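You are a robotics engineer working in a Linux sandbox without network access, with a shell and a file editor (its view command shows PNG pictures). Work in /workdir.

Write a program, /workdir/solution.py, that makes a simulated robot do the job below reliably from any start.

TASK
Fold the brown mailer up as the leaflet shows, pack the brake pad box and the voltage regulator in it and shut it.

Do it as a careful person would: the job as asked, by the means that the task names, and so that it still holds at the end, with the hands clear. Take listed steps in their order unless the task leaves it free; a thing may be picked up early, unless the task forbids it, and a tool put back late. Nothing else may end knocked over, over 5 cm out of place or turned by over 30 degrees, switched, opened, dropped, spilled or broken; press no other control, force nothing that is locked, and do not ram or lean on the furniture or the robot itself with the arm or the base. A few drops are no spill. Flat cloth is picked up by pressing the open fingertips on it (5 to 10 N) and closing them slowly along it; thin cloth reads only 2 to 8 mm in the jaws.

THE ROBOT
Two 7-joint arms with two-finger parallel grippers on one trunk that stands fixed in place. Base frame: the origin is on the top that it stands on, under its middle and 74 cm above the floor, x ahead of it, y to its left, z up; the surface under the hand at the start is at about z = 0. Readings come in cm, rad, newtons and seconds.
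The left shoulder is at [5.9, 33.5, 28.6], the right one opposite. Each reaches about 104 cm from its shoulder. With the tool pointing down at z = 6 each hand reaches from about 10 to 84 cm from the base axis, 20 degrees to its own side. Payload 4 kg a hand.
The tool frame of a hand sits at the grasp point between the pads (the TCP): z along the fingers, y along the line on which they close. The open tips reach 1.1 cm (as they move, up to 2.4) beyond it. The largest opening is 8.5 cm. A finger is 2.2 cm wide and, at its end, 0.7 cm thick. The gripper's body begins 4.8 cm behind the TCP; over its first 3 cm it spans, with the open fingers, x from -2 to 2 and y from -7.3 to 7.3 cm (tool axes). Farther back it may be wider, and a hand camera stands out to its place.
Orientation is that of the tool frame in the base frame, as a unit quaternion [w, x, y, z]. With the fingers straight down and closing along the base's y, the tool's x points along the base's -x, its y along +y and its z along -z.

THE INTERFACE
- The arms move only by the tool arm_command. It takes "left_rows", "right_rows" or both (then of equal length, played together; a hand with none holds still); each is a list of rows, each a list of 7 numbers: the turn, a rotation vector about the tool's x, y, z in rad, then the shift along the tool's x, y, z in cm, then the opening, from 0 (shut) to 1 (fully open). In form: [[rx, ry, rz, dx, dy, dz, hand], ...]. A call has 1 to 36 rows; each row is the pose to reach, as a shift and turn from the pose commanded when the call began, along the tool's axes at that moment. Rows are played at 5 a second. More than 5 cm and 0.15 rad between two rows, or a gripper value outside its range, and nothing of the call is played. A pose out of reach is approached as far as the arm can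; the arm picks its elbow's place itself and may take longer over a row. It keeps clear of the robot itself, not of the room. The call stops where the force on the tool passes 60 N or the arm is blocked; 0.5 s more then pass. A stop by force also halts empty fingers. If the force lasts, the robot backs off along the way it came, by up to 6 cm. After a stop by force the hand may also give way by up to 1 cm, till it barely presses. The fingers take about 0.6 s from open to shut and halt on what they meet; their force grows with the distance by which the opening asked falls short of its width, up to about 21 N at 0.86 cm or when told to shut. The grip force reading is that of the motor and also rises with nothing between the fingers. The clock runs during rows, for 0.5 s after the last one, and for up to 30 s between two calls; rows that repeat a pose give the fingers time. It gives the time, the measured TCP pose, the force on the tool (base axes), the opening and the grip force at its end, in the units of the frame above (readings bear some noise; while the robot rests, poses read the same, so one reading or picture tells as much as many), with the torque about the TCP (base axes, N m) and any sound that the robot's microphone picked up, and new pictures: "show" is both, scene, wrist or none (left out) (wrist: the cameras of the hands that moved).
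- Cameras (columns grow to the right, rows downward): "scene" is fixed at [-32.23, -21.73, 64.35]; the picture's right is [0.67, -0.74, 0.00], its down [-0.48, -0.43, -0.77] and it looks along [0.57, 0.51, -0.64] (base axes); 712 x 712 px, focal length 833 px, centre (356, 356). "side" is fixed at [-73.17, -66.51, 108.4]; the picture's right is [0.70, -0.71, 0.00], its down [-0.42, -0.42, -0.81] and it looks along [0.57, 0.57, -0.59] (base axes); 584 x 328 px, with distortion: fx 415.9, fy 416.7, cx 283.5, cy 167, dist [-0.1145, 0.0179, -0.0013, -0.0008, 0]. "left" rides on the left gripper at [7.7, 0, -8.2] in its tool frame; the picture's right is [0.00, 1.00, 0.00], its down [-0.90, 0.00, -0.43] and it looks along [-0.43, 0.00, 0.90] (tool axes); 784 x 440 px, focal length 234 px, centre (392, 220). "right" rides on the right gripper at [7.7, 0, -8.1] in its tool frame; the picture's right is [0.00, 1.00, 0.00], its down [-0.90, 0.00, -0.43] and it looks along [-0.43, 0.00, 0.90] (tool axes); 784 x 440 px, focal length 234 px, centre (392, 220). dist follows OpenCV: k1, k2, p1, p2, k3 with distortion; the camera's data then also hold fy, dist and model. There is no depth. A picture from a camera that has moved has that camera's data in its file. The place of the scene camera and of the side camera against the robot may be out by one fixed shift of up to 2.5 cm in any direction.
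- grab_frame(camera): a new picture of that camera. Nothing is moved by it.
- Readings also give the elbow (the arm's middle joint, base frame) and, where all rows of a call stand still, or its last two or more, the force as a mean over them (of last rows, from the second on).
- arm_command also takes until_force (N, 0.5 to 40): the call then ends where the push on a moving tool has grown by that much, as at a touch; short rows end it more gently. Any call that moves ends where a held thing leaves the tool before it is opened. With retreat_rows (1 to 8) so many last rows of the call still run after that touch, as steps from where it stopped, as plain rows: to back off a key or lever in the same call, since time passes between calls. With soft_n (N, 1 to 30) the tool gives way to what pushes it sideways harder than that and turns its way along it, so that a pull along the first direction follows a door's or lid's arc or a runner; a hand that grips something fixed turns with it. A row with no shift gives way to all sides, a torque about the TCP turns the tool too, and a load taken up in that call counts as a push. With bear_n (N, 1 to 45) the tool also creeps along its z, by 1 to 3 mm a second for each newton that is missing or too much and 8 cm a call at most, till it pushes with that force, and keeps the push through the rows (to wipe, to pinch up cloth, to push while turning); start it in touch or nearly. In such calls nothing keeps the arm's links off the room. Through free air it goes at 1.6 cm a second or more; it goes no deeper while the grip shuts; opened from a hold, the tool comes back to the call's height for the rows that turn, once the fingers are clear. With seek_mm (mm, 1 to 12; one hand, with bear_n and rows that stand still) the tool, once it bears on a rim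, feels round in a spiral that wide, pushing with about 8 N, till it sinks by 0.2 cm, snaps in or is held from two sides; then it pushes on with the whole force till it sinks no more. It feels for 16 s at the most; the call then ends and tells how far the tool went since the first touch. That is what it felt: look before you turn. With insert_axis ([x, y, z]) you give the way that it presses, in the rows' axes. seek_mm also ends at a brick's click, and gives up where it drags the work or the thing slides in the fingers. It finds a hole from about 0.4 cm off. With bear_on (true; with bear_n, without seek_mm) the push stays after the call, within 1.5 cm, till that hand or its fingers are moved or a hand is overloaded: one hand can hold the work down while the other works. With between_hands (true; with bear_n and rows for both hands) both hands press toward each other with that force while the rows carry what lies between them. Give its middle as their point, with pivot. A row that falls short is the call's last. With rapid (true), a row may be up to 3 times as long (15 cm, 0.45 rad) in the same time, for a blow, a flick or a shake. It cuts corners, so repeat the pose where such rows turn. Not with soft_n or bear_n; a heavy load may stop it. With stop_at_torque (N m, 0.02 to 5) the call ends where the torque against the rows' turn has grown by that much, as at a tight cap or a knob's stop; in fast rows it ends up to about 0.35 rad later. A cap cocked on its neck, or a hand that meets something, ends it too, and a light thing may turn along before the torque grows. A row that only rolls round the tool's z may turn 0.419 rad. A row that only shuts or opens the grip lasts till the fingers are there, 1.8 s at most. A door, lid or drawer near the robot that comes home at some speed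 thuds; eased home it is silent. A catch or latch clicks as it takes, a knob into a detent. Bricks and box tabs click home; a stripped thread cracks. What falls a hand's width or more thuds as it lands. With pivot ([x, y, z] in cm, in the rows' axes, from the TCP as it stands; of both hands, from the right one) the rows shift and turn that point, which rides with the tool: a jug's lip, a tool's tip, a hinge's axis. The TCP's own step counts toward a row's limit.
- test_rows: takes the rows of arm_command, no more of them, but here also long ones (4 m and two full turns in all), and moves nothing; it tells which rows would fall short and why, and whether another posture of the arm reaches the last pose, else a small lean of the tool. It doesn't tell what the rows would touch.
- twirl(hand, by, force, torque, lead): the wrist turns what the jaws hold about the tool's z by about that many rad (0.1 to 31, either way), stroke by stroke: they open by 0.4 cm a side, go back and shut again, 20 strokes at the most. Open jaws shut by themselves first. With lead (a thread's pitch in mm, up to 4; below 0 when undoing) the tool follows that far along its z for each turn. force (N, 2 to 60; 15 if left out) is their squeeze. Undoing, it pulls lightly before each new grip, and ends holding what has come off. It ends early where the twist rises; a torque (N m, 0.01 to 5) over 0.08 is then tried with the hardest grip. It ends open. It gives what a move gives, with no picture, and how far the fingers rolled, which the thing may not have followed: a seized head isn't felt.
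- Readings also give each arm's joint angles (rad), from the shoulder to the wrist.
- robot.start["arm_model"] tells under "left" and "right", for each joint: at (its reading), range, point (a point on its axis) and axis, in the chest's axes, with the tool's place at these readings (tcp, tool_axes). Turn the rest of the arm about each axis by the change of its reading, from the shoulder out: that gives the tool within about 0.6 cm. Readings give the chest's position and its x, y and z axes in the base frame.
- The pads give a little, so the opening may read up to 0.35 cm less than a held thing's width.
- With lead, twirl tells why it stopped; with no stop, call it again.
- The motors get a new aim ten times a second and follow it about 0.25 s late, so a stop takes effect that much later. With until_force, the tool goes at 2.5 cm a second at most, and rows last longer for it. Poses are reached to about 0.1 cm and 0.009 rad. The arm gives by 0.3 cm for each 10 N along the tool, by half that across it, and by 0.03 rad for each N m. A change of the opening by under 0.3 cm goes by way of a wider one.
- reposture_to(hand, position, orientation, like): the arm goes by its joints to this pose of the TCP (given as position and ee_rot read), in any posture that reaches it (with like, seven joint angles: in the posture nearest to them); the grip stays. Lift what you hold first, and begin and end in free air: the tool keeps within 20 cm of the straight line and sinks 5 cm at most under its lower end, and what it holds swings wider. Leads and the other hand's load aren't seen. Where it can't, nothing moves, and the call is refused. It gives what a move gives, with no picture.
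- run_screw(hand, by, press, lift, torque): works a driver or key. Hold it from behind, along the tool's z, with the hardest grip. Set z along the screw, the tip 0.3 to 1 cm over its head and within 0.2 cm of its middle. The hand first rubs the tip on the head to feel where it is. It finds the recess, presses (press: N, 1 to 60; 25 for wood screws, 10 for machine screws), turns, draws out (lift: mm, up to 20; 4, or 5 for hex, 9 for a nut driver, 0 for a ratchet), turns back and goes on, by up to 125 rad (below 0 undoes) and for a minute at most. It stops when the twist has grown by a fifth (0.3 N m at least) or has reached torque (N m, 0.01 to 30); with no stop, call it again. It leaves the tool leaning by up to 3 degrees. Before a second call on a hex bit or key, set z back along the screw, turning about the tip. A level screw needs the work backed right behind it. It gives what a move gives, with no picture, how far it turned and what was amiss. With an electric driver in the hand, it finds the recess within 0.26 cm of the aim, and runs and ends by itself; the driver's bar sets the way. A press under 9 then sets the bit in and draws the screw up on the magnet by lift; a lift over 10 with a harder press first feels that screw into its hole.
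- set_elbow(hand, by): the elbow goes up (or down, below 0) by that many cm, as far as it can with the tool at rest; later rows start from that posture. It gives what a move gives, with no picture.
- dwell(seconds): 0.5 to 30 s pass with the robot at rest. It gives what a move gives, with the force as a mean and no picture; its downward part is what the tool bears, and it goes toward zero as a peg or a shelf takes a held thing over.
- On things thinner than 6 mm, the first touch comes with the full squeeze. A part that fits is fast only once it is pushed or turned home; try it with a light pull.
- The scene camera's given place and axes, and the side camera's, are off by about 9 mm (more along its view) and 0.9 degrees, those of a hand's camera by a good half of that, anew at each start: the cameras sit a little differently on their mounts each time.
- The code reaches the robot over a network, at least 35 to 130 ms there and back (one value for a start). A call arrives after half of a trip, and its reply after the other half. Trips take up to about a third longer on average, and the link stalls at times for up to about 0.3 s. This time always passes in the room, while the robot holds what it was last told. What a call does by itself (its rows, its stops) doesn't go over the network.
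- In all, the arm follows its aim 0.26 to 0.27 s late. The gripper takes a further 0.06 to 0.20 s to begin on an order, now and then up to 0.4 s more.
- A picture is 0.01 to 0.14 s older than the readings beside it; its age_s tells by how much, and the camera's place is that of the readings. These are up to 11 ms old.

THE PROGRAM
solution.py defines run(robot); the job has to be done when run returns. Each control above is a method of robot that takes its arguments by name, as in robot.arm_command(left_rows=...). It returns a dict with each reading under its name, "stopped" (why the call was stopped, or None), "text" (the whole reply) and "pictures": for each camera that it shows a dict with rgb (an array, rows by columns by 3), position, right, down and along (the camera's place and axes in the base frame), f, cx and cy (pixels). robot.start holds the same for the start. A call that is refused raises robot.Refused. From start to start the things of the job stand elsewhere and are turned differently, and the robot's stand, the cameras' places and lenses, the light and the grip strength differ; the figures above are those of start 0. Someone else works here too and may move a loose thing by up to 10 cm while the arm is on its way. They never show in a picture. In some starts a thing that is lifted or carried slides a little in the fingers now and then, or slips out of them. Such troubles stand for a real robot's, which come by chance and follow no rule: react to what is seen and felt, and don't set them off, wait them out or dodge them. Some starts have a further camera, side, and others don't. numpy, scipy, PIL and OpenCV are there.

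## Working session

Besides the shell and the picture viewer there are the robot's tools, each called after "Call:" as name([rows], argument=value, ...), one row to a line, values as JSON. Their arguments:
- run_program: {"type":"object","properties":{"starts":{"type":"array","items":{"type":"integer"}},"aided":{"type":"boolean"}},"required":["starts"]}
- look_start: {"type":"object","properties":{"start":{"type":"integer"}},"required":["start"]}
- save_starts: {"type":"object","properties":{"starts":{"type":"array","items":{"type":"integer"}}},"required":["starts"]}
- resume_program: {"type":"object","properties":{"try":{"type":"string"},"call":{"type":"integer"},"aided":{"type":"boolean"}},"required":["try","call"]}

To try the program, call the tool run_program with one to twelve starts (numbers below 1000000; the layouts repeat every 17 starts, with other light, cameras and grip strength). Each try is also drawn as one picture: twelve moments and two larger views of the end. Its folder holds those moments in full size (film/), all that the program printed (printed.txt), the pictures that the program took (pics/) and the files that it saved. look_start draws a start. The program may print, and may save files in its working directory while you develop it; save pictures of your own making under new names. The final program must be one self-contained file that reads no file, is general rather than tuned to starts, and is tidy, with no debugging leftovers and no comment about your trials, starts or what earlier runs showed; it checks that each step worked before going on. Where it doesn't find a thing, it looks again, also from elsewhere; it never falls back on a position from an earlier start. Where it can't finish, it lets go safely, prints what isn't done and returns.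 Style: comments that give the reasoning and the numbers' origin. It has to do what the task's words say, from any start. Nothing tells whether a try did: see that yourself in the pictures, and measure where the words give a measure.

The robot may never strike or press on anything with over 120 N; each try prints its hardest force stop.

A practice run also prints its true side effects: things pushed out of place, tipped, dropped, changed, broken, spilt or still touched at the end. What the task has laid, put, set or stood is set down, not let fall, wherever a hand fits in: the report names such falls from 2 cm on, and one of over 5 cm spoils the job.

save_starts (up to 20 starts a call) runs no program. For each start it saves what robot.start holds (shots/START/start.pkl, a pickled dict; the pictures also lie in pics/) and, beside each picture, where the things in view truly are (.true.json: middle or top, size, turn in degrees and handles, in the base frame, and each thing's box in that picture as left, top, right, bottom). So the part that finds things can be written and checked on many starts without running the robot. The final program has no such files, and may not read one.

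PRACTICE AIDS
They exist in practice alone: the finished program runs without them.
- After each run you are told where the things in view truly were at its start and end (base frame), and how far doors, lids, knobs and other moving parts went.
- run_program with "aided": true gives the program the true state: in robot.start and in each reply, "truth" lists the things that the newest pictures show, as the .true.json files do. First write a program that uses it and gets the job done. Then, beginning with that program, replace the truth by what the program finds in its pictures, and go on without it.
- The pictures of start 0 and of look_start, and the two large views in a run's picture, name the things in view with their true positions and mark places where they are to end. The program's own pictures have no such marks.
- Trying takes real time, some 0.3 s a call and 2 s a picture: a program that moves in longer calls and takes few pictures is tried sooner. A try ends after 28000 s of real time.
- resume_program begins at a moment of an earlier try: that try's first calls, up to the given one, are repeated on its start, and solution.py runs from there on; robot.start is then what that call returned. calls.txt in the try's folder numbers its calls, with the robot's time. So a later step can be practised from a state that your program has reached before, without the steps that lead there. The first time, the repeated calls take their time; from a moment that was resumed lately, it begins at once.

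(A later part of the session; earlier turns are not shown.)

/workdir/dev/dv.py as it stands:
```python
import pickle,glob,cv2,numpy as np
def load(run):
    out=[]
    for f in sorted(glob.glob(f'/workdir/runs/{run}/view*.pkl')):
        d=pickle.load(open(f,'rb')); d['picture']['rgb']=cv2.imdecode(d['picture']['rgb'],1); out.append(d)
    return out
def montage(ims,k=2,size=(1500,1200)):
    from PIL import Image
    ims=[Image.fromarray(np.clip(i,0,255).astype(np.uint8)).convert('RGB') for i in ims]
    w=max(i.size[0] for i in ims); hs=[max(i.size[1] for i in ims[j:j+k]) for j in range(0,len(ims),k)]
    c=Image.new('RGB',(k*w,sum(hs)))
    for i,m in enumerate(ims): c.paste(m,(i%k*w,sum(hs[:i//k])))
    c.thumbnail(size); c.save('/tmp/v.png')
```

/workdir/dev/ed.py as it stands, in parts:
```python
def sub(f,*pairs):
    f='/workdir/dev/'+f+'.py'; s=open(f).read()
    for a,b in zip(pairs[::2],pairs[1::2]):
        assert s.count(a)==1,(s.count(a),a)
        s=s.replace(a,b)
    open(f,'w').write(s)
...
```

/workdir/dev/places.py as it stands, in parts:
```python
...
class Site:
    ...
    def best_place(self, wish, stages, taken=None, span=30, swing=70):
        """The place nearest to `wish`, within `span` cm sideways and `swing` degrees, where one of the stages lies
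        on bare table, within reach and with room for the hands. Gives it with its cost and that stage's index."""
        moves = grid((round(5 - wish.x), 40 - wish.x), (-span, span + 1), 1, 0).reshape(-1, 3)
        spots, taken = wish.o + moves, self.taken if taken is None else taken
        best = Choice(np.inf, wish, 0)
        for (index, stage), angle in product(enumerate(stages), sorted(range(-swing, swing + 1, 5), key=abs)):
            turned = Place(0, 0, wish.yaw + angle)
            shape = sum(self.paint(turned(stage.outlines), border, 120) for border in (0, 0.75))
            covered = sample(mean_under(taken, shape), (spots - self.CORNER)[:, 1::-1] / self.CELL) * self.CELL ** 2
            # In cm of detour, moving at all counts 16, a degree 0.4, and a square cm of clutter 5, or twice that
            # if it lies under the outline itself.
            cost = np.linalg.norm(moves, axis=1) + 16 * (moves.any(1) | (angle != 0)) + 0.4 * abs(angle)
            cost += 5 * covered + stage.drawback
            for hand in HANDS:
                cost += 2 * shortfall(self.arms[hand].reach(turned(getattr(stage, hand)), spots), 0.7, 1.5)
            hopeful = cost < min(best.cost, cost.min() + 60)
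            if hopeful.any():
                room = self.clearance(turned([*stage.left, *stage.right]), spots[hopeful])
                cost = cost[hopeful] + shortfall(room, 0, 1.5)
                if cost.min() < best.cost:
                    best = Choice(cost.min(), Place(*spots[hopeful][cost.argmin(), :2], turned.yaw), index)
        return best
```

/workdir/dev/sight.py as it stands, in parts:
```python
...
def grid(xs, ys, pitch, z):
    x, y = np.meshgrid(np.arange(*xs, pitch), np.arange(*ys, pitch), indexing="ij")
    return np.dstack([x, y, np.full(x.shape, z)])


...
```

```bash
cd /workdir/dev && cat dbg.py t6.py t10.py ed.py x2.py mock.py
```

```text
# ---------------------------------------------------------------- development hooks (not part of the final file)
import builtins, inspect, pickle, time as _time
_LOG=open('log.txt','w')
def log(*a): builtins.print(*a,file=_LOG,flush=True)
def print(*a): log('PRINT',*a); builtins.print(*a)
SHORT={'front wall':'F','back wall':'B','lid':'L','tuck flap':'T','left front ear':'lFe','right front ear':'rFe','left back ear':'lBe','right back ear':'rBe','left outer wall':'lO','left wall top':'lT','left inner wall':'lI','right outer wall':'rO','right wall top':'rT','right inner wall':'rI','left lid wing':'lW','right lid wing':'rW'}
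PIV={'front wall':(-5.14,0),'back wall':(5.16,0),'left outer wall':(0.02,8.82),'right outer wall':(0.02,-8.82)}
def true_state(r):
    T={t['name']:t for t in r.get('truth',[])}
    ang={v:T['brown mailer '+k]['now'] for k,v in SHORT.items() if 'brown mailer '+k in T}
    m=T.get('brown mailer')
    if not m: return None,ang,T
    c=np.array(m['centre'][:2]); z=np.exp(1j*np.radians(m['yaw']+90))*30
    for k,q in PIV.items():
        if 'brown mailer '+k in T:
            d=np.array(T['brown mailer '+k]['pivot'][:2])-c; z+=complex(*d)*complex(*q).conjugate()
    return np.array([c[0],c[1],np.degrees(np.angle(z))]),ang,T
_last={}
def truth_text(r):
    p,ang,T=true_state(r)
    if p is None: return ''
    s=f"box {p[0]:.1f} {p[1]:.1f} {p[2]:.0f}"+(f" tilt {T['brown mailer']['tilt']}" if T['brown mailer']['tilt'] else '')
    if s==_last.get('box'): s=''
    else: _last['box']=s
    for k,v in ang.items():
        if abs(v-_last.get(k,0))>=2: s+=f' {k}={v:.0f}'; _last[k]=v
    for k in ('brake pad box','voltage regulator','mailer leaflet'):
        if k in T:
            c=np.array(T[k]['centre'])
            if np.linalg.norm(c-_last.setdefault(k,c))>.45: s+=f" {k[:5]} {c} {T[k]['yaw']}"; _last[k]=c
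    return s
def where():
    f=inspect.currentframe(); st=[]
    while f:
        if f.f_code.co_filename==where.__code__.co_filename and f.f_code.co_name not in('where','move','move_both','shift','_play','play','<lambda>','<listcomp>','_ways'): st.append(f'{f.f_code.co_name}:{f.f_lineno}')
        f=f.f_back
    return st
def _play(self,paths,_f=Robot.play,**o):
    k=_f(self,paths,**o); n=self.now; s=f"{CALLS[0]} {where()[0]}"
    for h,p in paths.items():
        got=self.pose(h); e=got.p-p[-1].p; F=self.force(h); r=np.linalg.norm(rotvec(p[-1].R.T@got.R))
        s+=f" {h[0].upper()} {got.p.round(1)}"+(f" err{e.round(2)}" if np.linalg.norm(e)>.2 else '')+(f" rot{r:.2f}" if r>.025 else '')+(f" F{F.round()}" if np.linalg.norm(F)>2.2 else '')+f" w{got.gap:.2f}"
    extra=[l for l in n['text'].split('\n') if not l.startswith(('left_','right_','time','chest','left joints allow','right joints allow','stopped'))]
    st=(n['stopped'] or '')
    log(' ',re.sub(r'\.(?=[ \]])|(?<=[ \[]) +','',s),'touch' if 'as was asked' in st else 'STOP '+st[8:90] if st else '',' '.join(extra)[:260],'|',truth_text(n))
    return k
Robot.play=_play
def _ways(self,hand,poses,_f=Robot.ways):
    w=_f(self,hand,poses)
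    if w[0][0]<.1 and where()[0].startswith('travel'): log('ROOM',hand,where()[1],round(w[0][0],2))
    return w
Robot.ways=_ways
SAVED=[]; CALLS=[0]; OVERRIDE=False; FROM=None; UPTO=None; TRUTH={}
class Counted:
    def __init__(s,r): s.r=r; s.start=r.start; s.Refused=r.Refused
    def __getattr__(s,k):
        def f(**o):
            out=getattr(s.r,k)(**o); CALLS[0]+=1
            TRUTH.update({t['name']:t for t in out.get('truth',[])})
            if k=='reposture_to' and out['stopped']: log('REPOSTURE',out['stopped'][:150])
            return out
        return f
def truth(): return true_state({'truth':list(TRUTH.values())})
def _vinit(self,picture,camera,balls,_f=View.__init__):
    _f(self,picture,camera,balls); p=dict(picture); p['rgb']=cv2.imencode('.png',np.asarray(p['rgb'],np.uint8))[1]
    SAVED.append(dict(picture=p,cam=dict(vars(camera)),balls=balls))
View.__init__=_vinit
def true_dict():
    p,ang,T=truth()
    if p is None: return None
    return dict({k.replace(' flap','').replace('lid wing','wing'):ang.get(v,np.nan) for k,v in SHORT.items()},x=p[0],y=p[1],yaw=p[2])
ABBR={k.replace(' flap','').replace('lid wing','wing'):v for k,v in SHORT.items()}
def dump(kind,**more):
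    pickle.dump(dict(more,views=SAVED[:],truth=true_dict(),things=dict(TRUTH),where=where()),open(f'{kind}{CALLS[0]:04d}.pkl','wb')); SAVED.clear()
QUAL=[0]
SEEN=[]
def fit_outline(*a,_f=fit_outline):
    out=_f(*a); QUAL.append(round(float(out[1]),2)); SEEN.append(out); return out
def _look(self,ranges=(),views=None,_f=Job.look):
    before=dict(self.state); QUAL.clear(); SEEN.clear(); SAVED[:]=SAVED[-len(views):] if views else []; t0=_time.time()
    try: _f(self,ranges,views)
    finally: dump('look',state=before,ranges=dict(ranges))
    t=true_dict(); seen=max(SEEN,key=lambda a:a[1])[0]
    s=f"  {CALLS[0]} LOOK q{QUAL} {seen['x']:.1f} {seen['y']:.1f} {seen['yaw']:.0f} "+' '.join(f'{ABBR[k]}={seen[k]:.0f}' for k in ranges)
    if t:
        s+=' ERR '+' '.join(f"{seen[k]-t[k]:.2f}" for k in ('x','y','yaw'))+' '+' '.join(f'{ABBR[k]}{seen[k]-t[k]:+.0f}' for k in CREASES if abs(seen[k]-t[k])>(3 if k in ranges else 9))
    log(s)
Job.look=_look
def _spot(self,item,*a,_f=Job.spot_item):
    SAVED.clear(); before=vars(item.place)
    try: out=_f(self,item,*a)
    finally: dump('item',name=item.name,before=before)
    t=TRUTH.get(item.name); P=item.place
    log(f"  {CALLS[0]} ITEM {P.x:.1f} {P.y:.1f} {P.yaw}",f"ERR {P.local(t['centre'])[:2].round(2)} {(P.yaw-t['yaw']+90)%180-90}" if t else ''); return out
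Job.spot_item=_spot
STANDS=[]
def _sinit(self,views,stands,*a,_f=Site.__init__): STANDS[:]=stands; _f(self,views,stands,*a)
Site.__init__=_sinit
def _survey(self,_f=Job.survey):
    try: _f(self)
    finally: dump('survey')
    t=true_dict(); f=lambda P:f'({P.x:.1f} {P.y:.1f} {P.yaw:.0f})'
    log('  SURVEY',QUAL[-1],f(self.box),[round(float(self.state[k]-t[k]),2) for k in ('x','y','yaw')] if t else '','stands',*map(f,STANDS),'places',*dict.fromkeys(map(f,self.places.values())),self.dodge,*[f(i.place)+'>'+f(i.spot)+i.hand[0] for i in self.items])
Job.survey=_survey
def plain(a):
    if isinstance(a,(Pose,Place,Camera,Site,Arm)): return (type(a).__name__,plain(dict(vars(a))))
    if isinstance(a,Item): return ('Item',plain(dict(vars(a),matcher=a.matcher.__name__)))
    if isinstance(a,dict): return {k:plain(v) for k,v in a.items()}
    return [plain(v) for v in a] if isinstance(a,list) else a
def rich(a):
    if isinstance(a,tuple) and len(a)==2 and isinstance(a[0],str) and a[0] in('Pose','Place','Camera','Item','Site','Arm'):
        o=object.__new__(globals()[a[0]]); vars(o).update(rich(a[1]))
        if a[0]=='Item': o.matcher=globals()[o.matcher]
        return o
    if isinstance(a,dict): return {k:rich(v) for k,v in a.items()}
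    return [rich(v) for v in a] if isinstance(a,list) else a
def _steps(self,_f=Job.steps):
    out=_f(self)
    if FROM:
        import base64
        d=rich(pickle.loads(__import__('zlib').decompress(base64.b64decode(FROM)))); out=out[[s[0] for s in out].index(d.pop('step')):]; self.bot.aim=d.pop('aim'); CALLS[0]=d.pop('calls'); vars(self).update(d)
    return out
def _attempt(self,name,*a,_f=Job.attempt):
    pickle.dump(plain(dict({k:v for k,v in vars(self).items() if k!='bot'},aim=self.bot.aim,step=name,calls=CALLS[0])),open(f'step{CALLS[0]:04d}.pkl','wb'))
    log('STEP',CALLS[0],name,self.bot.now['time'],round(_time.time()-_T0))
    return False if UPTO and UPTO in name else _f(self,name,*a)
Job.attempt=_attempt
def _seat(self,item,*a,_f=Job.seat):
    SAVED.clear(); out=_f(self,item,*a); P=self.bot.pose(item.hand); dump('seat',name=item.name,hand=vars(P)); t=TRUTH.get(item.name)
    log(f'  {CALLS[0]} SEAT {out:.2f}',f"true {-(t['centre']-P.p)@P.R[:,0]:.2f}" if t else ''); return out
Job.seat=_seat
Job.steps=_steps; _T0=_time.time()
def run(robot,_f=run):
    import traceback
    try: _f(Counted(robot))
    except Exception: log(traceback.format_exc()); raise
    finally:
        t=true_dict(); log('END',CALLS[0],round(_time.time()-_T0),' '.join(f'{ABBR.get(k,k)}={v:.0f}' for k,v in (t or {}).items()))
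exec(open('/workdir/dev/vt.py').read())
import types
F=lambda P:f'({P.x:.0f} {P.y:.0f} {P.yaw:.0f})'
def job(f):
    d,V=rd(f); s=int(f.split('start')[1].split('/')[0])
    J=Job(types.SimpleNamespace(start=pickle.load(open(f'/workdir/shots/{s%17}/start.pkl','rb'))))
    J.state.update({k:d['truth'][k] for k in('x','y','yaw')}); lf=find_stand(V[1:],J.box.y)[1]
    if 'errors' in d:
        for v,e in zip(V,d['errors']): v.camera.error=e
    else:
        cams=[V[0].camera,V[1].camera,V[-1].camera]
        for k,v in enumerate(V): v.camera=cams[0 if k==0 else 2 if k>=len(V)-2 else 1]
        fit_outline(V,J.state,{'x':.1,'y':.1,'yaw':.2},cams)
    for i in J.items: q=d['things'][i.name]; i.place=Place(*q['centre'][:2],q['yaw'])
    J.site=Site(V,[lf,Place(32.75,{0:-47,4:-47,2:-22}.get(s%17,-52)+1,0)],J.box(lying())+[i.place(ITEM) for i in J.items],J.bot.arm)
    pp=J.site.item_spot; J.costs=[]
    def p2(*a): o=pp(*a); J.costs.append('%.0f'%o[0]); return o
    J.site.item_spot=p2
    J.plan(); return s,J
if __name__=='__main__':
  for f in sorted(sum([glob.glob(f'/workdir/runs/{r}/survey*.pkl') for r in sys.argv[1:]],[])):
    s,J=job(f); _,c,k=J.site.best_place(J.box,CATCHING,swing=20)
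    print(s,F(J.box),F(c),k,'|',*dict.fromkeys(map(F,J.places.values())),J.dodge,*[F(i.place)+J.fetching_hand(i)[0]+F(i.spot)+i.hand[0] for i in J.items],*J.costs)
__name__='x'; exec(open('/workdir/dev/t6.py').read())
s,J=job(glob.glob(f'/workdir/runs/{sys.argv[1]}/survey*.pkl')[0]); S=J.site
def show(n,P,g):
    cov=(S.paint(P(g.outlines),.75)*S.taken).sum()/16
    print(n,F(P),'cov %.1f'%cov,*[h[0]+' '+' '.join('%.0f/%.1f'%(J.bot.arm[h].reach([p])[0],S.clearance([p])[0]) for p in P(getattr(g,h))) for h in HANDS],sep=' | ')
G={'lifting':lifting_stage(J.dodge),'doubling':doubling_stage(J.dodge),'front':FRONT,'right ears':ear_stage('right'),'left ears':ear_stage('left'),'left wall':rolling_stage('left'),'right wall':rolling_stage('right'),'shutting':SHUTTING}
for i in J.items: G[i.name]=packing_stage(i.hand,i.side,i.width)
for n,g in G.items(): show(n,J.places[n],g)
for a in sys.argv[2:]:
    n,*p=a.split(','); show(n,Place(*map(float,p)),G[n])
def sub(f,*pairs):
    f='/workdir/dev/'+f+'.py'; s=open(f).read()
    for a,b in zip(pairs[::2],pairs[1::2]):
        assert s.count(a)==1,(s.count(a),a)
        s=s.replace(a,b)
    open(f,'w').write(s)
def swap(f,start,end,new):
    f='/workdir/dev/'+f+'.py'; s=open(f).read(); a=s.index(start); b=s.index(end,a+1) if end else len(s)
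    open(f,'w').write(s[:a]+new+s[b:])
TRIES=2
"""Offline dry run of ../solution.py: IK room and clearances."""
import sys,pickle,inspect,os,numpy as np
from scipy.spatial.transform import Rotation as Rot
from scipy.spatial.distance import cdist
os.chdir('/tmp')
G={}; exec(compile(open('/workdir/solution.py').read(),'solution.py','exec'),G)
Pose,Arm,between,tip_length=G['Pose'],G['Arm'],G['between'],G['tip_length']
def hand(g):
    S=[]; t=tip_length(g)
    def seg(n,a,b,r,k):
        for p in np.linspace(a,b,k): S.append((n,p[0],p[1],-p[2],r))
    for s in (1,-1):
        for x in (-.7,.7):
            seg('finger',(x,s*(g/2+.4),-t+.4),(x,s*(g/2+.8),-t+3.4),.42,5)
            seg('link',(x,s*(g/2+2.3),-t+4),(x,s*(5.4+.13*g),6+.13*g),.85,5)
            seg('link',(1.7*x,s*(g/2+.8),-t+4.8),(1.7*x,s*1.3,7.5),.75,4)
            seg('link',(x,s*(5.4+.13*g),6+.13*g),(x,s*3.2,8),.85,3)
        seg('vision',(5,s*3,15.4),(6.7,s*3.1,15.4),1.5,2); seg('vision',(5,s,15.4),(6.7,s,15.4),1.5,2)
        seg('block',(-4.3,s*.9,8.6),(-4.3,s*.9,11.4),1.15,3)
    seg('camera',(8.6,0,9.4),(8.6,0,9.4),1.9,1); seg('camera',(4,0,11.5),(7,0,10.3),.9,3)
    seg('body',(0,0,11),(0,0,27),3.9,7)
    return [s[0] for s in S],np.array([s[1:] for s in S])
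class Mock:
    class Refused(Exception): pass
    def __init__(s,n,foot=38.9):
        s.start=pickle.load(open(f'/workdir/shots/{n}/start.pkl','rb')); s.foot=foot; st=s.start
        s.arm={h:Arm(st['arm_model'][h],st['chest position']) for h in ('left','right')}
        s.q={h:np.array(st[h+'_joint angles']) for h in s.arm}; s.p={}; s.t=0; s.calls=0
        for h in s.arm:
            w,x,y,z=st[h+'_ee_rot']; s.p[h]=Pose(st[h+'_position'],Rot.from_quat([x,y,z,w]).as_matrix(),8.5)
        F=[('mastfoot',(0,0,z),5.5) for z in (3,6,9)]+[('bracket',(x,0,14),3.5) for x in (-8,-4,0,3.5)]+[('mast',p,2.6) for p in np.linspace((-3,0,16),(-17,0,75),20)]
        F+=[('base',(6,y,z),4.7) for y in (33.3,-33.3) for z in range(2,30,3)]
        s.fn=[f[0] for f in F]; s.F=np.array([[*f[1],f[2]] for f in F]); s.worst={}
    def body(s,h):
        n,S=hand(s.p[h].gap); S[:,:3]=S[:,:3]@s.p[h].R.T+s.p[h].p
        P=s.arm[h].forward(s.q[h][None])[2][0]
        A=np.c_[np.linspace(P[5],P[3],8),np.full(8,4.8)]
        return n+['forearm']*8,np.vstack([S,A])
    def note(s,k,d,lim,txt=''):
        if d<lim and d<s.worst.get(k,(99,))[0]: s.worst[k]=(d,txt)
    def check(s,moved):
        B={h:s.body(h) for h in s.arm}
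        (a,A),(b,C)=B['left'],B['right']
        D=cdist(A[:,:3],C[:,:3])-A[:,3:]-C[:,3]; i,j=np.unravel_index(D.argmin(),D.shape); s.note('hands',D[i,j],1.5,a[i]+'/'+b[j])
        for h in moved:
            n,A=B[h]; k=np.array([x!='finger' for x in n]); at=str(s.p[h].p.round())
            z=np.where(k,A[:,2]-A[:,3],9); s.note(h+' table',z.min(),1.3,n[z.argmin()]+at)
            d=np.where((A[:,2]-A[:,3]<27)&(A[:,1]>-14)&(A[:,1]<44),(s.foot-A[:,0])*.883+A[:,2]*.469-A[:,3],9); s.note(h+' leaflet',d.min(),.7,n[d.argmin()]+at)
            D=cdist(A[:,:3],s.F[:,:3])-A[:,3:]-s.F[:,3]; i,j=np.unravel_index(D.argmin(),D.shape); s.note(h+' robot',D[i,j],2,n[i]+'/'+s.fn[j]+at)
    def reply(s,stopped=None):
        s.calls+=1
        if s.worst:
            st=[f'{f.function}:{f.lineno}' for f in inspect.stack() if f.filename=='solution.py' and f.function not in('move','move_both','shift')]
            print(s.calls,'<'.join(st[:3]),'|','; '.join(f'{k} {v[0]:.2f} {v[1]}' for k,v in s.worst.items())); s.worst={}
        r=dict(s.start,stopped=stopped,time=round(s.t,1),text='')
        for h in s.arm:
            x,y,z,w=Rot.from_matrix(s.p[h].R).as_quat()
            r.update({h+'_position':s.p[h].p.tolist(),h+'_ee_rot':[w,x,y,z],h+'_gripper_width':max(.27,s.p[h].gap),h+'_joint angles':s.q[h].tolist(),h+'_ft_force':[0,0,0]})
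        return r
    def arm_command(s,left_rows=None,right_rows=None,until_force=None,bear_n=None,**o):
        rows={h:r for h,r in (('left',left_rows),('right',right_rows)) if r}; a=dict(s.p); n=len(next(iter(rows.values())))
        if until_force: n=(n+1)//2
        for i in range(n):
            for h,R in rows.items():
                r=R[i]; p=s.p[h]=Pose(a[h].p+a[h].R@r[3:6],a[h].R@Rot.from_rotvec(r[:3]).as_matrix(),r[6]*8.5)
                q,miss=s.arm[h].solve(s.q[h][None],p.p,p.R,4); s.q[h]=q[0]; L=s.arm[h].limits
                s.note(h+' IK',(np.minimum(q[0]-L[:,0],L[:,1]-q[0])*[1,1,1,3,1,1,1]).min()-20*miss[0],.12,str(q[0].round(1))+str(p.p.round()))
            s.check(rows); s.t+=.2
        s.t+=.7
        return s.reply('force changed' if until_force else None)
    def reposture_to(s,hand,position,orientation,like):
        w,x,y,z=orientation; s.p[hand]=Pose(position,Rot.from_quat([x,y,z,w]).as_matrix(),s.p[hand].gap); s.q[hand]=np.array(like); s.check([hand]); s.t+=5
        return s.reply()
    def grab_frame(s,camera): return s.reply()
    def dwell(s,seconds): return s.reply()
G['MOCK']=True
m=Mock(int(sys.argv[1]) if len(sys.argv)>1 else 7)
G['trace']=lambda *a:None
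G['dry'](m); print('calls',m.calls,'time',round(m.t))
```

```bash
cd /workdir/dev && cat paths.py; cat vt.py; cat VL V
```

```text
# ---------------------------------------------------------------------------------------------------------------
# Poses and paths of the hands, in the mailer's frame. They follow from the cut pattern and the fingers' size.
# A crease springs back by about 40 degrees from a right angle and by about 90 from being doubled over, so
# whatever has to stand upright by itself is folded nearly flat first.

def way(angle):
    """The direction `angle` degrees up from the mailer's x."""
    return vec(cos(angle), 0, sin(angle))


def leaning_hold(x, lean=33, yaw=0):
    """Open fingertips on the flat card. The hand leans toward the robot, which leaves the lid to the other one."""
    return tip_at([x, 0, CARD + FINGER * sin(lean)], turn(EZ, yaw) @ turn(EY, -lean) @ down(-EX), OPEN)


def lifting_hold(lean, dodge):
    """On the floor while the back wall rises. With `dodge` (0 or 1) the hand keeps off the left arm's foot."""
    return leaning_hold(-1 - 2.5 * dodge, lean, 55 * dodge).moved(-3 * dodge * EY)


# The right hand's holds on the flat lid: from behind, or from its own side where the blank lies far to the left.
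LID_HOLDS = [leaning_hold(14.5), leaning_hold(12.5, 33, 90).moved(-4 * EY)]
# Holds on the floor, each on the hand's own half, as (pose, N). Two tips far apart also keep the mailer from turning.
FLOOR_HOLD = {"left": (tip_at([2.3, 7.5, CARD], down(-EX), OPEN), 40),
              "right": (tip_at([1.5, -7.5, CARD], down(-EX), OPEN), 30)}
# Once the left side wall stands, the left hand reaches over it with shut fingers.
INNER_HOLD = (tip_at([-0.2, 4.8, CARD + 0.2], turn(EY, 4) @ turn(EX, -10) @ down(EY), 0), 35)


@dataclass
class Flap:
    """A flap that lies flat on the table. No finger gets under it, so one pushes on its cut edge and lifts it
    by friction. A slope is the fingers' angle to the table, measured from the flap's outward direction."""
    name: str
    hinge: np.ndarray   # the point of the crease at which the finger works
    out: np.ndarray     # from the crease to the edge
    length: float
    camera: np.ndarray  # the side of the hand on which its camera has room
    gap: float
    slope: float
    push: float         # N on the edge; the crease resists with about a third of it
    sense: int = 1      # which corner of the finger leads

    def way(self, angle):
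        return cos(angle) * self.out + sin(angle) * EZ

    def touch(self, angle, r, slope, depth=0.0, roll=0, yaw=0, gap=None):
        """The outer pad, or the side of the shut fingers, on the flap `r` from its crease, the tip `depth` beyond."""
        gap, axis = self.gap if gap is None else gap, np.cross(self.out, EZ)
        point = self.hinge + r * self.way(angle) + MID * self.way(angle - 90) - depth * self.way(max(angle, slope))
        Q = turn(axis, slope - 90) @ turn(EZ, self.sense * yaw) @ turn(self.out, self.sense * roll)
        aside = -self.sense * (FINGER if gap else 0.7) * axis
        return tip_at(point + aside, Q @ down(self.camera), gap, Q @ ((gap / 2 or -FINGER) * self.out + aside))

    def edge(self, height, beyond, slope=None, depth=0.0, roll=0, yaw=8):
        """At the edge when that is `height` up. The finger is yawed so that one corner bites."""
        return self.touch(np.degrees(height / self.length), self.length + beyond, slope or self.slope, depth, roll, yaw)


TUCK_FLAP = Flap("tuck", vec(HALF_X + WALL + LID, 0, MID), EX, TUCK, -EY, gap=5, slope=84, push=9)
FRONT_FLAP = Flap("front wall", vec(-HALF_X, -2.2, MID), -EX, WALL, -EX, gap=0, slope=89, push=11)
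SIDE_FLAPS = {hand: Flap(f"{hand} outer wall", vec(2.5, side * HALF_Y, MID), side * EY, SIDE_FLAP, -side * EY,
                         gap=0, slope=90, push=8.5, sense=side) for hand, side in SIDE.items()}


def tuck_from_above(flap, back, lid, slope, pull=0.0):
    """Pinching the middle of the tuck flap, with back wall, lid and tuck flap at these angles to the table."""
    crease = flap.hinge - (WALL + LID) * EX + WALL * way(back) + (LID + pull) * way(lid)
    return tip_at(crease + 2.75 * way(slope), turn(EY, 90 - slope) @ down(flap.camera), 0)


def presser(back, dodge):
    """Shut tips on the outside of the back wall near its top, leaning away from the hand that holds the lid."""
    clear, roll = MID + FINGER * abs(cos(back - 66)), 21 * dodge
    R = turn(EX, roll) @ turn(EY, 24) @ down(EX)
    return tip_at(vec(HALF_X, -2, MID + 0.7 * sin(roll)) + 5.4 * way(back) + clear * way(back - 90), R, 0)


def front_sweep(flap):
    """Pushes the front wall over till it lies on the floor."""
    return [flap.touch(a, WALL - 0.1, np.interp(a, (60, 150), (86, 64)), 1.0) for a in range(40, 181, 10)]


# Doubles a small flap over onto its wall, as (inner tip, outer tip, place along the wall), from the crease.
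SQUEEZE = [(3.0, 3.0, 0.4), (2.6, -1.5, 0.4), (2.6, -1.5, -0.8), (2.4, -0.5, -2), (2.0, -0.3, -3.3), (1.0, -0.2, -3.5)]


def ear_paths(side, end, rest):
    """Sweep an ear inward from its angle `rest`, squeeze it onto its wall, and leave. `end`: back 1, front -1."""
    # The hand comes low from the side; at the right front ear that is too near its shoulder, so it comes steeply.
    slope = 78 if side < 0 and end < 0 else 30
    out, inward = side * EY, -end * EX
    R = turn(side * EX, slope - 90) @ down(-out)
    hinge = vec(end * (HALF_X + MID), side * EAR_Y, 1.8)
    thick = FINGER * sin(slope)

    def from_side(a, y, roll=0):
        return tip_at(hinge + a * inward + y * out, turn(R[:, 2], side * end * roll) @ R, 0)

    def from_above(angle):
        point = hinge + turn(EZ, side * end * angle) @ (3.9 * out - thick * inward)
        return tip_at(point, turn(EZ, side * end * (max(angle, -25) - 90)) @ R, 0)

    def jaws(a, b, y):
        return tip_at(hinge + (a + b) / 2 * inward + (y + thick) * out + thick * EZ * np.clip(-y, 0, 1), R, a - b)

    if slope < 45:
        first = from_side(4.67 * sin(rest) - 2.1, 2.6, 45)
        sweep = [first.back(4), first] + [from_side(*a) for a in ((-1.2, 3.5, 20), (0.6, 3.6), (2, 3), (3, 2))]
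    else:
        first = from_above(rest - 20)
        sweep = [first.moved(6 * EZ), first] + [from_above(a) for a in range(-20, 81, 20)]
    squeeze = [jaws(*a) for a in SQUEEZE + 4 * [(0.4, 0.4, -3.5)]]
    leave = [jaws(*a) for a in 4 * [(1.1, -0.3, -3.5)] + [(2.6, 0.1, -2.8), (3, 0.1, -0.5), (3, 0, 2)]]
    return sweep, squeeze, leave + [leave[-1].back(6)]


def astride(side, inner, outer, shut=False):
    """The fingertips at (y, z) inside and outside a side wall; if `shut`, both at the inner point."""
    a, b = (vec(1, side * y, z) for y, z in (inner, outer))
    tilt = np.degrees(np.arctan2(inner[1] - outer[1], outer[0] - inner[0]))
    R = turn(EY, 4 * (side > 0)) @ turn(side * EX, -tilt) @ down(-EX)
    return tip_at(a, R, 0) if shut else tip_at((a + b) / 2, R, np.linalg.norm(a - b))


# The outer finger backs the outer wall (y = 8.8) while the inner one wraps the rest round its top (z = 6.3).
ROLL = [((7.7, 10.3), (11.9, 6.8)), ((6.1, 9.4), (10.3, 5.9)), ((5.1, 8), (9.3, 5)), ((4.8, 6.8), (9.1, 4.8)),
        ((5, 4.9), (9.05, 3.8)), ((5.4, 3), (9.1, 2.3)), ((6, 1.7), (9.1, 1.3)), ((6.8, 1.3), (9.1, 1.2))]
# The same for a wall that has been rolled and has sprung half open.
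ROLL_AGAIN = [((9.8, 10.4), (15.2, 4)), ((7.2, 10), (12, 4.4)), ((5.1, 8.5), (9.3, 5))] + ROLL[3:]


def rising_path(flap):
    """Pushes a side flap upright, while the hand spins a quarter turn so that it can open across the wall."""
    side, path = flap.sense, []
    for angle, depth, spin in ((15, 1.4, 0), (35, 1.6, 0), (50, 1.6, 0), (60, 1.6, 0), (70, 1.8, 30), (80, 1.8, 60),
                               (90, 1.8, 90)):
        a = flap.touch(angle, SIDE_FLAP - 0.1, 50, depth)
        path.append(Pose(a.p - spin / 90 * 1.5 * EX, turn(a.R[:, 2], side * spin) @ a.R, 0))
    return path + [astride(side, *a, shut=True) for a in ROLL[:2]]


def wall_grip(y):
    """Pinching the standing front wall, to slide the mailer by it."""
    return tip_at([-HALF_X, y, 3.5], down(-EY), 0)


def item_grip(gap, flip=0, lean=0):
    """Across an item's width, in its own frame, with the tips 0.6 cm over the table."""
    R = turn(EZ, flip) @ turn(EY, lean) @ down(-EX)
    return tip_at([0, 0, 0.6 + 0.5 * abs(sin(lean))], R, 4.5).moved(gap=gap)


def packing_pose(side, width):
    """Sets an item on one half of the floor. The gripper is nearly as wide as the mailer, so it leans to the middle."""
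    grip, tilt = item_grip(0), turn(side * EX, 22)
    return Pose(vec(0.3, side * 1.5, CARD + 0.05) + tilt @ (grip.p + side * width / 2 * EY), tilt @ grip.R, 0)


def lid_point(lid, u, back=88):
    """The point `u` up the lid; the angles are those to the table."""
    return vec(HALF_X, 0, MID) + WALL * way(back) + u * way(lid)


def tuck_from_side(side, lid=80, tuck=0, back=88, gap=0):
    """Pinching the tuck flap by its side edge; `tuck` is its angle to the lid."""
    along = way(lid + tuck)
    R = np.column_stack([along, np.cross(-side * EY, along), -side * EY])
    return tip_at(lid_point(lid, LID, back) + 4.0 * along + side * 4.4 * EY, R, 0).moved(gap=gap)


def wing_paths(side, lid=80):
    """Sweep, squeeze and leave a wing of the lid, like an ear."""
    out, up = side * EY, way(lid)
    R = np.column_stack([up, np.cross(-out, up), -out])

    def jaws(a, b, y):
        return tip_at(lid_point(lid, 5.8) + (a + b) / 2 * way(lid + 90) + (WING_Y + y) * out, R, a - b)

    sweep = [jaws(a, a, y) for a, y in ((-1.8, 8), (-1.8, 4.2), (0.6, 4.1), (2, 3.5), (3, 2.2))]
    squeeze = [jaws(*a) for a in SQUEEZE + 4 * [(0.3, 0.3, -3.5)]]
    leave = [jaws(*a) for a in 4 * [(1.1, -0.3, -3.5)] + [(4.5, -0.4, -3.0), (5.6, -0.4, -0.5), (5.6, -0.4, 3)]]
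    return sweep, squeeze, leave


def lid_work(side):
    """The poses in which a hand folds its wing and holds the tuck flap. The left one also bends the flap."""
    angles = [(80, 0), (100, 45), (120, 92)] if side > 0 else [(80, 0)]
    return sum(wing_paths(side), []) + [tuck_from_side(side, *a) for a in angles]


def fork(lid, a, angle, gap, clear=0.0):
    """The rear fingertip on the lid, `a` from the tuck's crease; the front one `angle` below the lid's plane."""
    rear = lid_point(lid, LID - a, 91) + (MID + clear) * way(lid - 90)
    return tip_at(rear + gap / 2 * way(lid + angle), turn(EY, 180 - lid - angle) @ down(-EY), gap)


# One hand shuts the lid: its rear finger drives the lid while its front finger keeps the tuck flap bent. Once
# the flap's end is behind the front wall, near 155 degrees, the front finger rises over that wall.
FORK_WIDE = fork(122, 5.5, 37, OPEN, 0.9)
CLOSING = ([fork(lid, 5.8, 43, 5.7) for lid in (124, 130, 140, 147, 151, 155)]
           + [fork(159, 5.8, 36, 5.7), fork(163, 5.8, 25, 6.1), fork(167, 5.8, 14, 7), fork(172, 5.8, 5, 7.8),
              fork(179, 5.8, -4, 7.8), fork(179, 5.8, -4, 7.8, 2.5)]
           + [fork(180, 1.8, 0, 0, clear) for clear in (3, 3, 0.3)])
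# Meanwhile the other hand's fingers stand behind the back wall, or the mailer would slide away.
PROP = [tip_at([HALF_X + MID + FINGER + x, y, z], turn(EZ, -12) @ turn(EX, -50) @ down(-EX), 0)
        for x, y, z in ((1.8, 12, 7), (1.8, 0.5, 3), (0, 0.5, 3))]
import os,sys,time,pickle,glob; os.chdir('/tmp')
for f in ('core','sight','paths','places','steps'): exec(compile(open(f'/workdir/dev/{f}.py').read(),f+'.py','exec'))
sys.path.insert(0,'/workdir/dev')
from dv import montage
def rd(f):
    d=pickle.load(open(f if f[0]=='/' else glob.glob('/workdir/runs/'+f+'*.pkl')[0],'rb')); V=[]
    for s in d['views']:
        c=Camera(1,1); vars(c).update(s['cam']); p=dict(s['picture'],rgb=cv2.imdecode(s['picture']['rgb'],1)); V.append(View(p,c,s['balls'])); V[-1].rgb=p['rgb']
    return d,V
def overlay(v,state=None,zoom=1):
    im=v.rgb*(0.55+0.45*v.open[...,None])*1.2; im=cv2.resize(np.clip(im,0,255).astype(np.uint8),None,fx=zoom,fy=zoom,interpolation=cv2.INTER_CUBIC)
    if state:
        flat,p,n=v.outline(panel_frames(state)); m=v.card_edge(p,n,3)
        for q,e in zip(p,m): cv2.circle(im,tuple(np.int32(((q+.5)*zoom-.5)*4)),5,(0,255,0) if abs(e)<1 else (255,255,0) if abs(e)<2 else (255,0,0),-1,shift=2)
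    return im
#!/usr/bin/env python3
exec(open('/workdir/dev/vt.py').read())
ims=[]
for f in sys.argv[1:]:
    d,V=rd(f); t={k:np.nan_to_num(v) for k,v in (d['truth'] or d.get('state') or {}).items()}; ims+=[overlay(v,t) for v in V]
montage(ims,1 if len(ims)==1 else 2 if len(ims)<5 else 3,(1800,1300))
#!/usr/bin/env python3
# V [run-back] spec... : montage of pics (index from the end, e.g. p1 = last picture) or film (f3) into /tmp/v.png
import sys,glob
from PIL import Image
a=sys.argv[1:]; n=1
if a and a[0].isdigit(): n=int(a.pop(0))
d=sorted(glob.glob('/workdir/runs/*'))[-n]
P=sorted(glob.glob(d+'/pics/*.png')); F=sorted(glob.glob(d+'/film/*.png'))
fs=[P[-int(s[1:])] if s[0]=='p' else F[int(s[1:])] if s[0]=='f' else d+'/'+s[1:] for s in a]
print([f.split('runs/')[1] for f in fs])
ims=[Image.open(f).convert('RGB') for f in fs]
w=max(i.size[0] for i in ims); k=1 if len(ims)==1 else 2 if len(ims)<=6 else 3
hs=[max(i.size[1] for i in ims[j:j+k]) for j in range(0,len(ims),k)]
c=Image.new('RGB',(k*w,sum(hs)))
for i,m in enumerate(ims): c.paste(m,(i%k*w,sum(hs[:i//k])))
c.thumbnail((1400,1100)); c.save('/tmp/v.png')
```

```bash
cd /workdir/dev && cat > /tmp/e.py <<'E'
from ed import *
sub('places',"moves = grid((round(5 - wish.x), 40 - wish.x), (-span, span + 1), 1, 0).reshape(-1, 3)","moves = grid((max(-span, round(5 - wish.x)), 40 - wish.x), (-span, span + 1), 1, 0).reshape(-1, 3)")
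E
PYTHONPATH=. python3 /tmp/e.py; time python3 t6.py '055*' '054*' '053*' '050_start1[03]'
```

```text
10 (12 16 17) (8 15 17) 0 | (11 18 0) (28 18 0) (30 18 10) (31 20 10) (24 19 0) 0 (30 -3 85)r(37 -20 0)r (25 42 49)l(37 -10 0)r -0 26 3 198
13 (9 18 10) (9 18 10) 0 | (11 18 0) (28 18 0) (24 19 0) 0 (34 -3 -90)r(34 -22 0)r (27 36 -18)l(34 -12 0)r 3 24 0 98
0 (8 16 15) (8 16 15) 0 | (11 18 0) (28 18 0) (24 19 0) 0 (32 4 8)r(31 -20 0)r (26 47 -15)l(34 -12 0)r 20 32 0 24
2 (16 54 5) (11 52 5) 1 | (20 36 50) (31 34 0) (36 30 0) (32 36 -10) (31 36 0) (24 30 -10) (28 31 -10) 1 (30 29 98)r(31 4 5)r (29 73 155)l(39 71 155)l 81 380 308 34
28 (14 16 25) (11 16 25) 0 | (11 18 0) (28 18 0) (24 19 0) 0 (34 -12 97)r(34 -22 0)r (26 38 170)l(34 -12 0)r 3 0 -0 248
4 (10 17 -2) (10 17 -2) 0 | (11 18 0) (28 18 0) (24 19 0) 0 (33 -4 -15)r(31 -20 0)r (19 45 132)l(34 -12 0)r 20 24 0 35
19 (16 54 5) (10 53 5) 1 | (20 36 55) (31 34 0) (35 30 5) (32 34 -10) (30 34 0) (24 30 -10) (28 31 -10) 1 (30 29 98)r(31 4 5)r (29 73 155)l(39 71 155)l 54 392 289 34
2 (16 54 5) (11 52 5) 1 | (20 36 50) (31 34 0) (35 30 5) (32 36 -10) (31 36 0) (26 29 -15) (28 29 -15) 1 (30 29 98)r(31 4 5)r (29 73 155)l(39 71 155)l 54 382 288 34
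19 (16 54 5) (10 53 5) 1 | (20 36 55) (31 34 0) (35 30 5) (32 34 -10) (30 34 0) (24 30 -10) (28 31 -10) 1 (30 29 98)r(31 4 5)r (29 73 155)l(39 71 155)l 54 392 289 34
2 (16 54 5) (11 52 5) 1 | (20 36 50) (31 34 0) (36 30 0) (32 36 -10) (31 36 0) (24 30 -10) (28 31 -10) 1 (30 29 98)r(31 4 5)r (29 73 155)l(39 71 155)l 81 380 308 34
real	1m23.514s
user	1m22.772s
sys	0m0.792s
```

```bash
cd /workdir/dev && ./B x2.py
```

```text
(no output)
```

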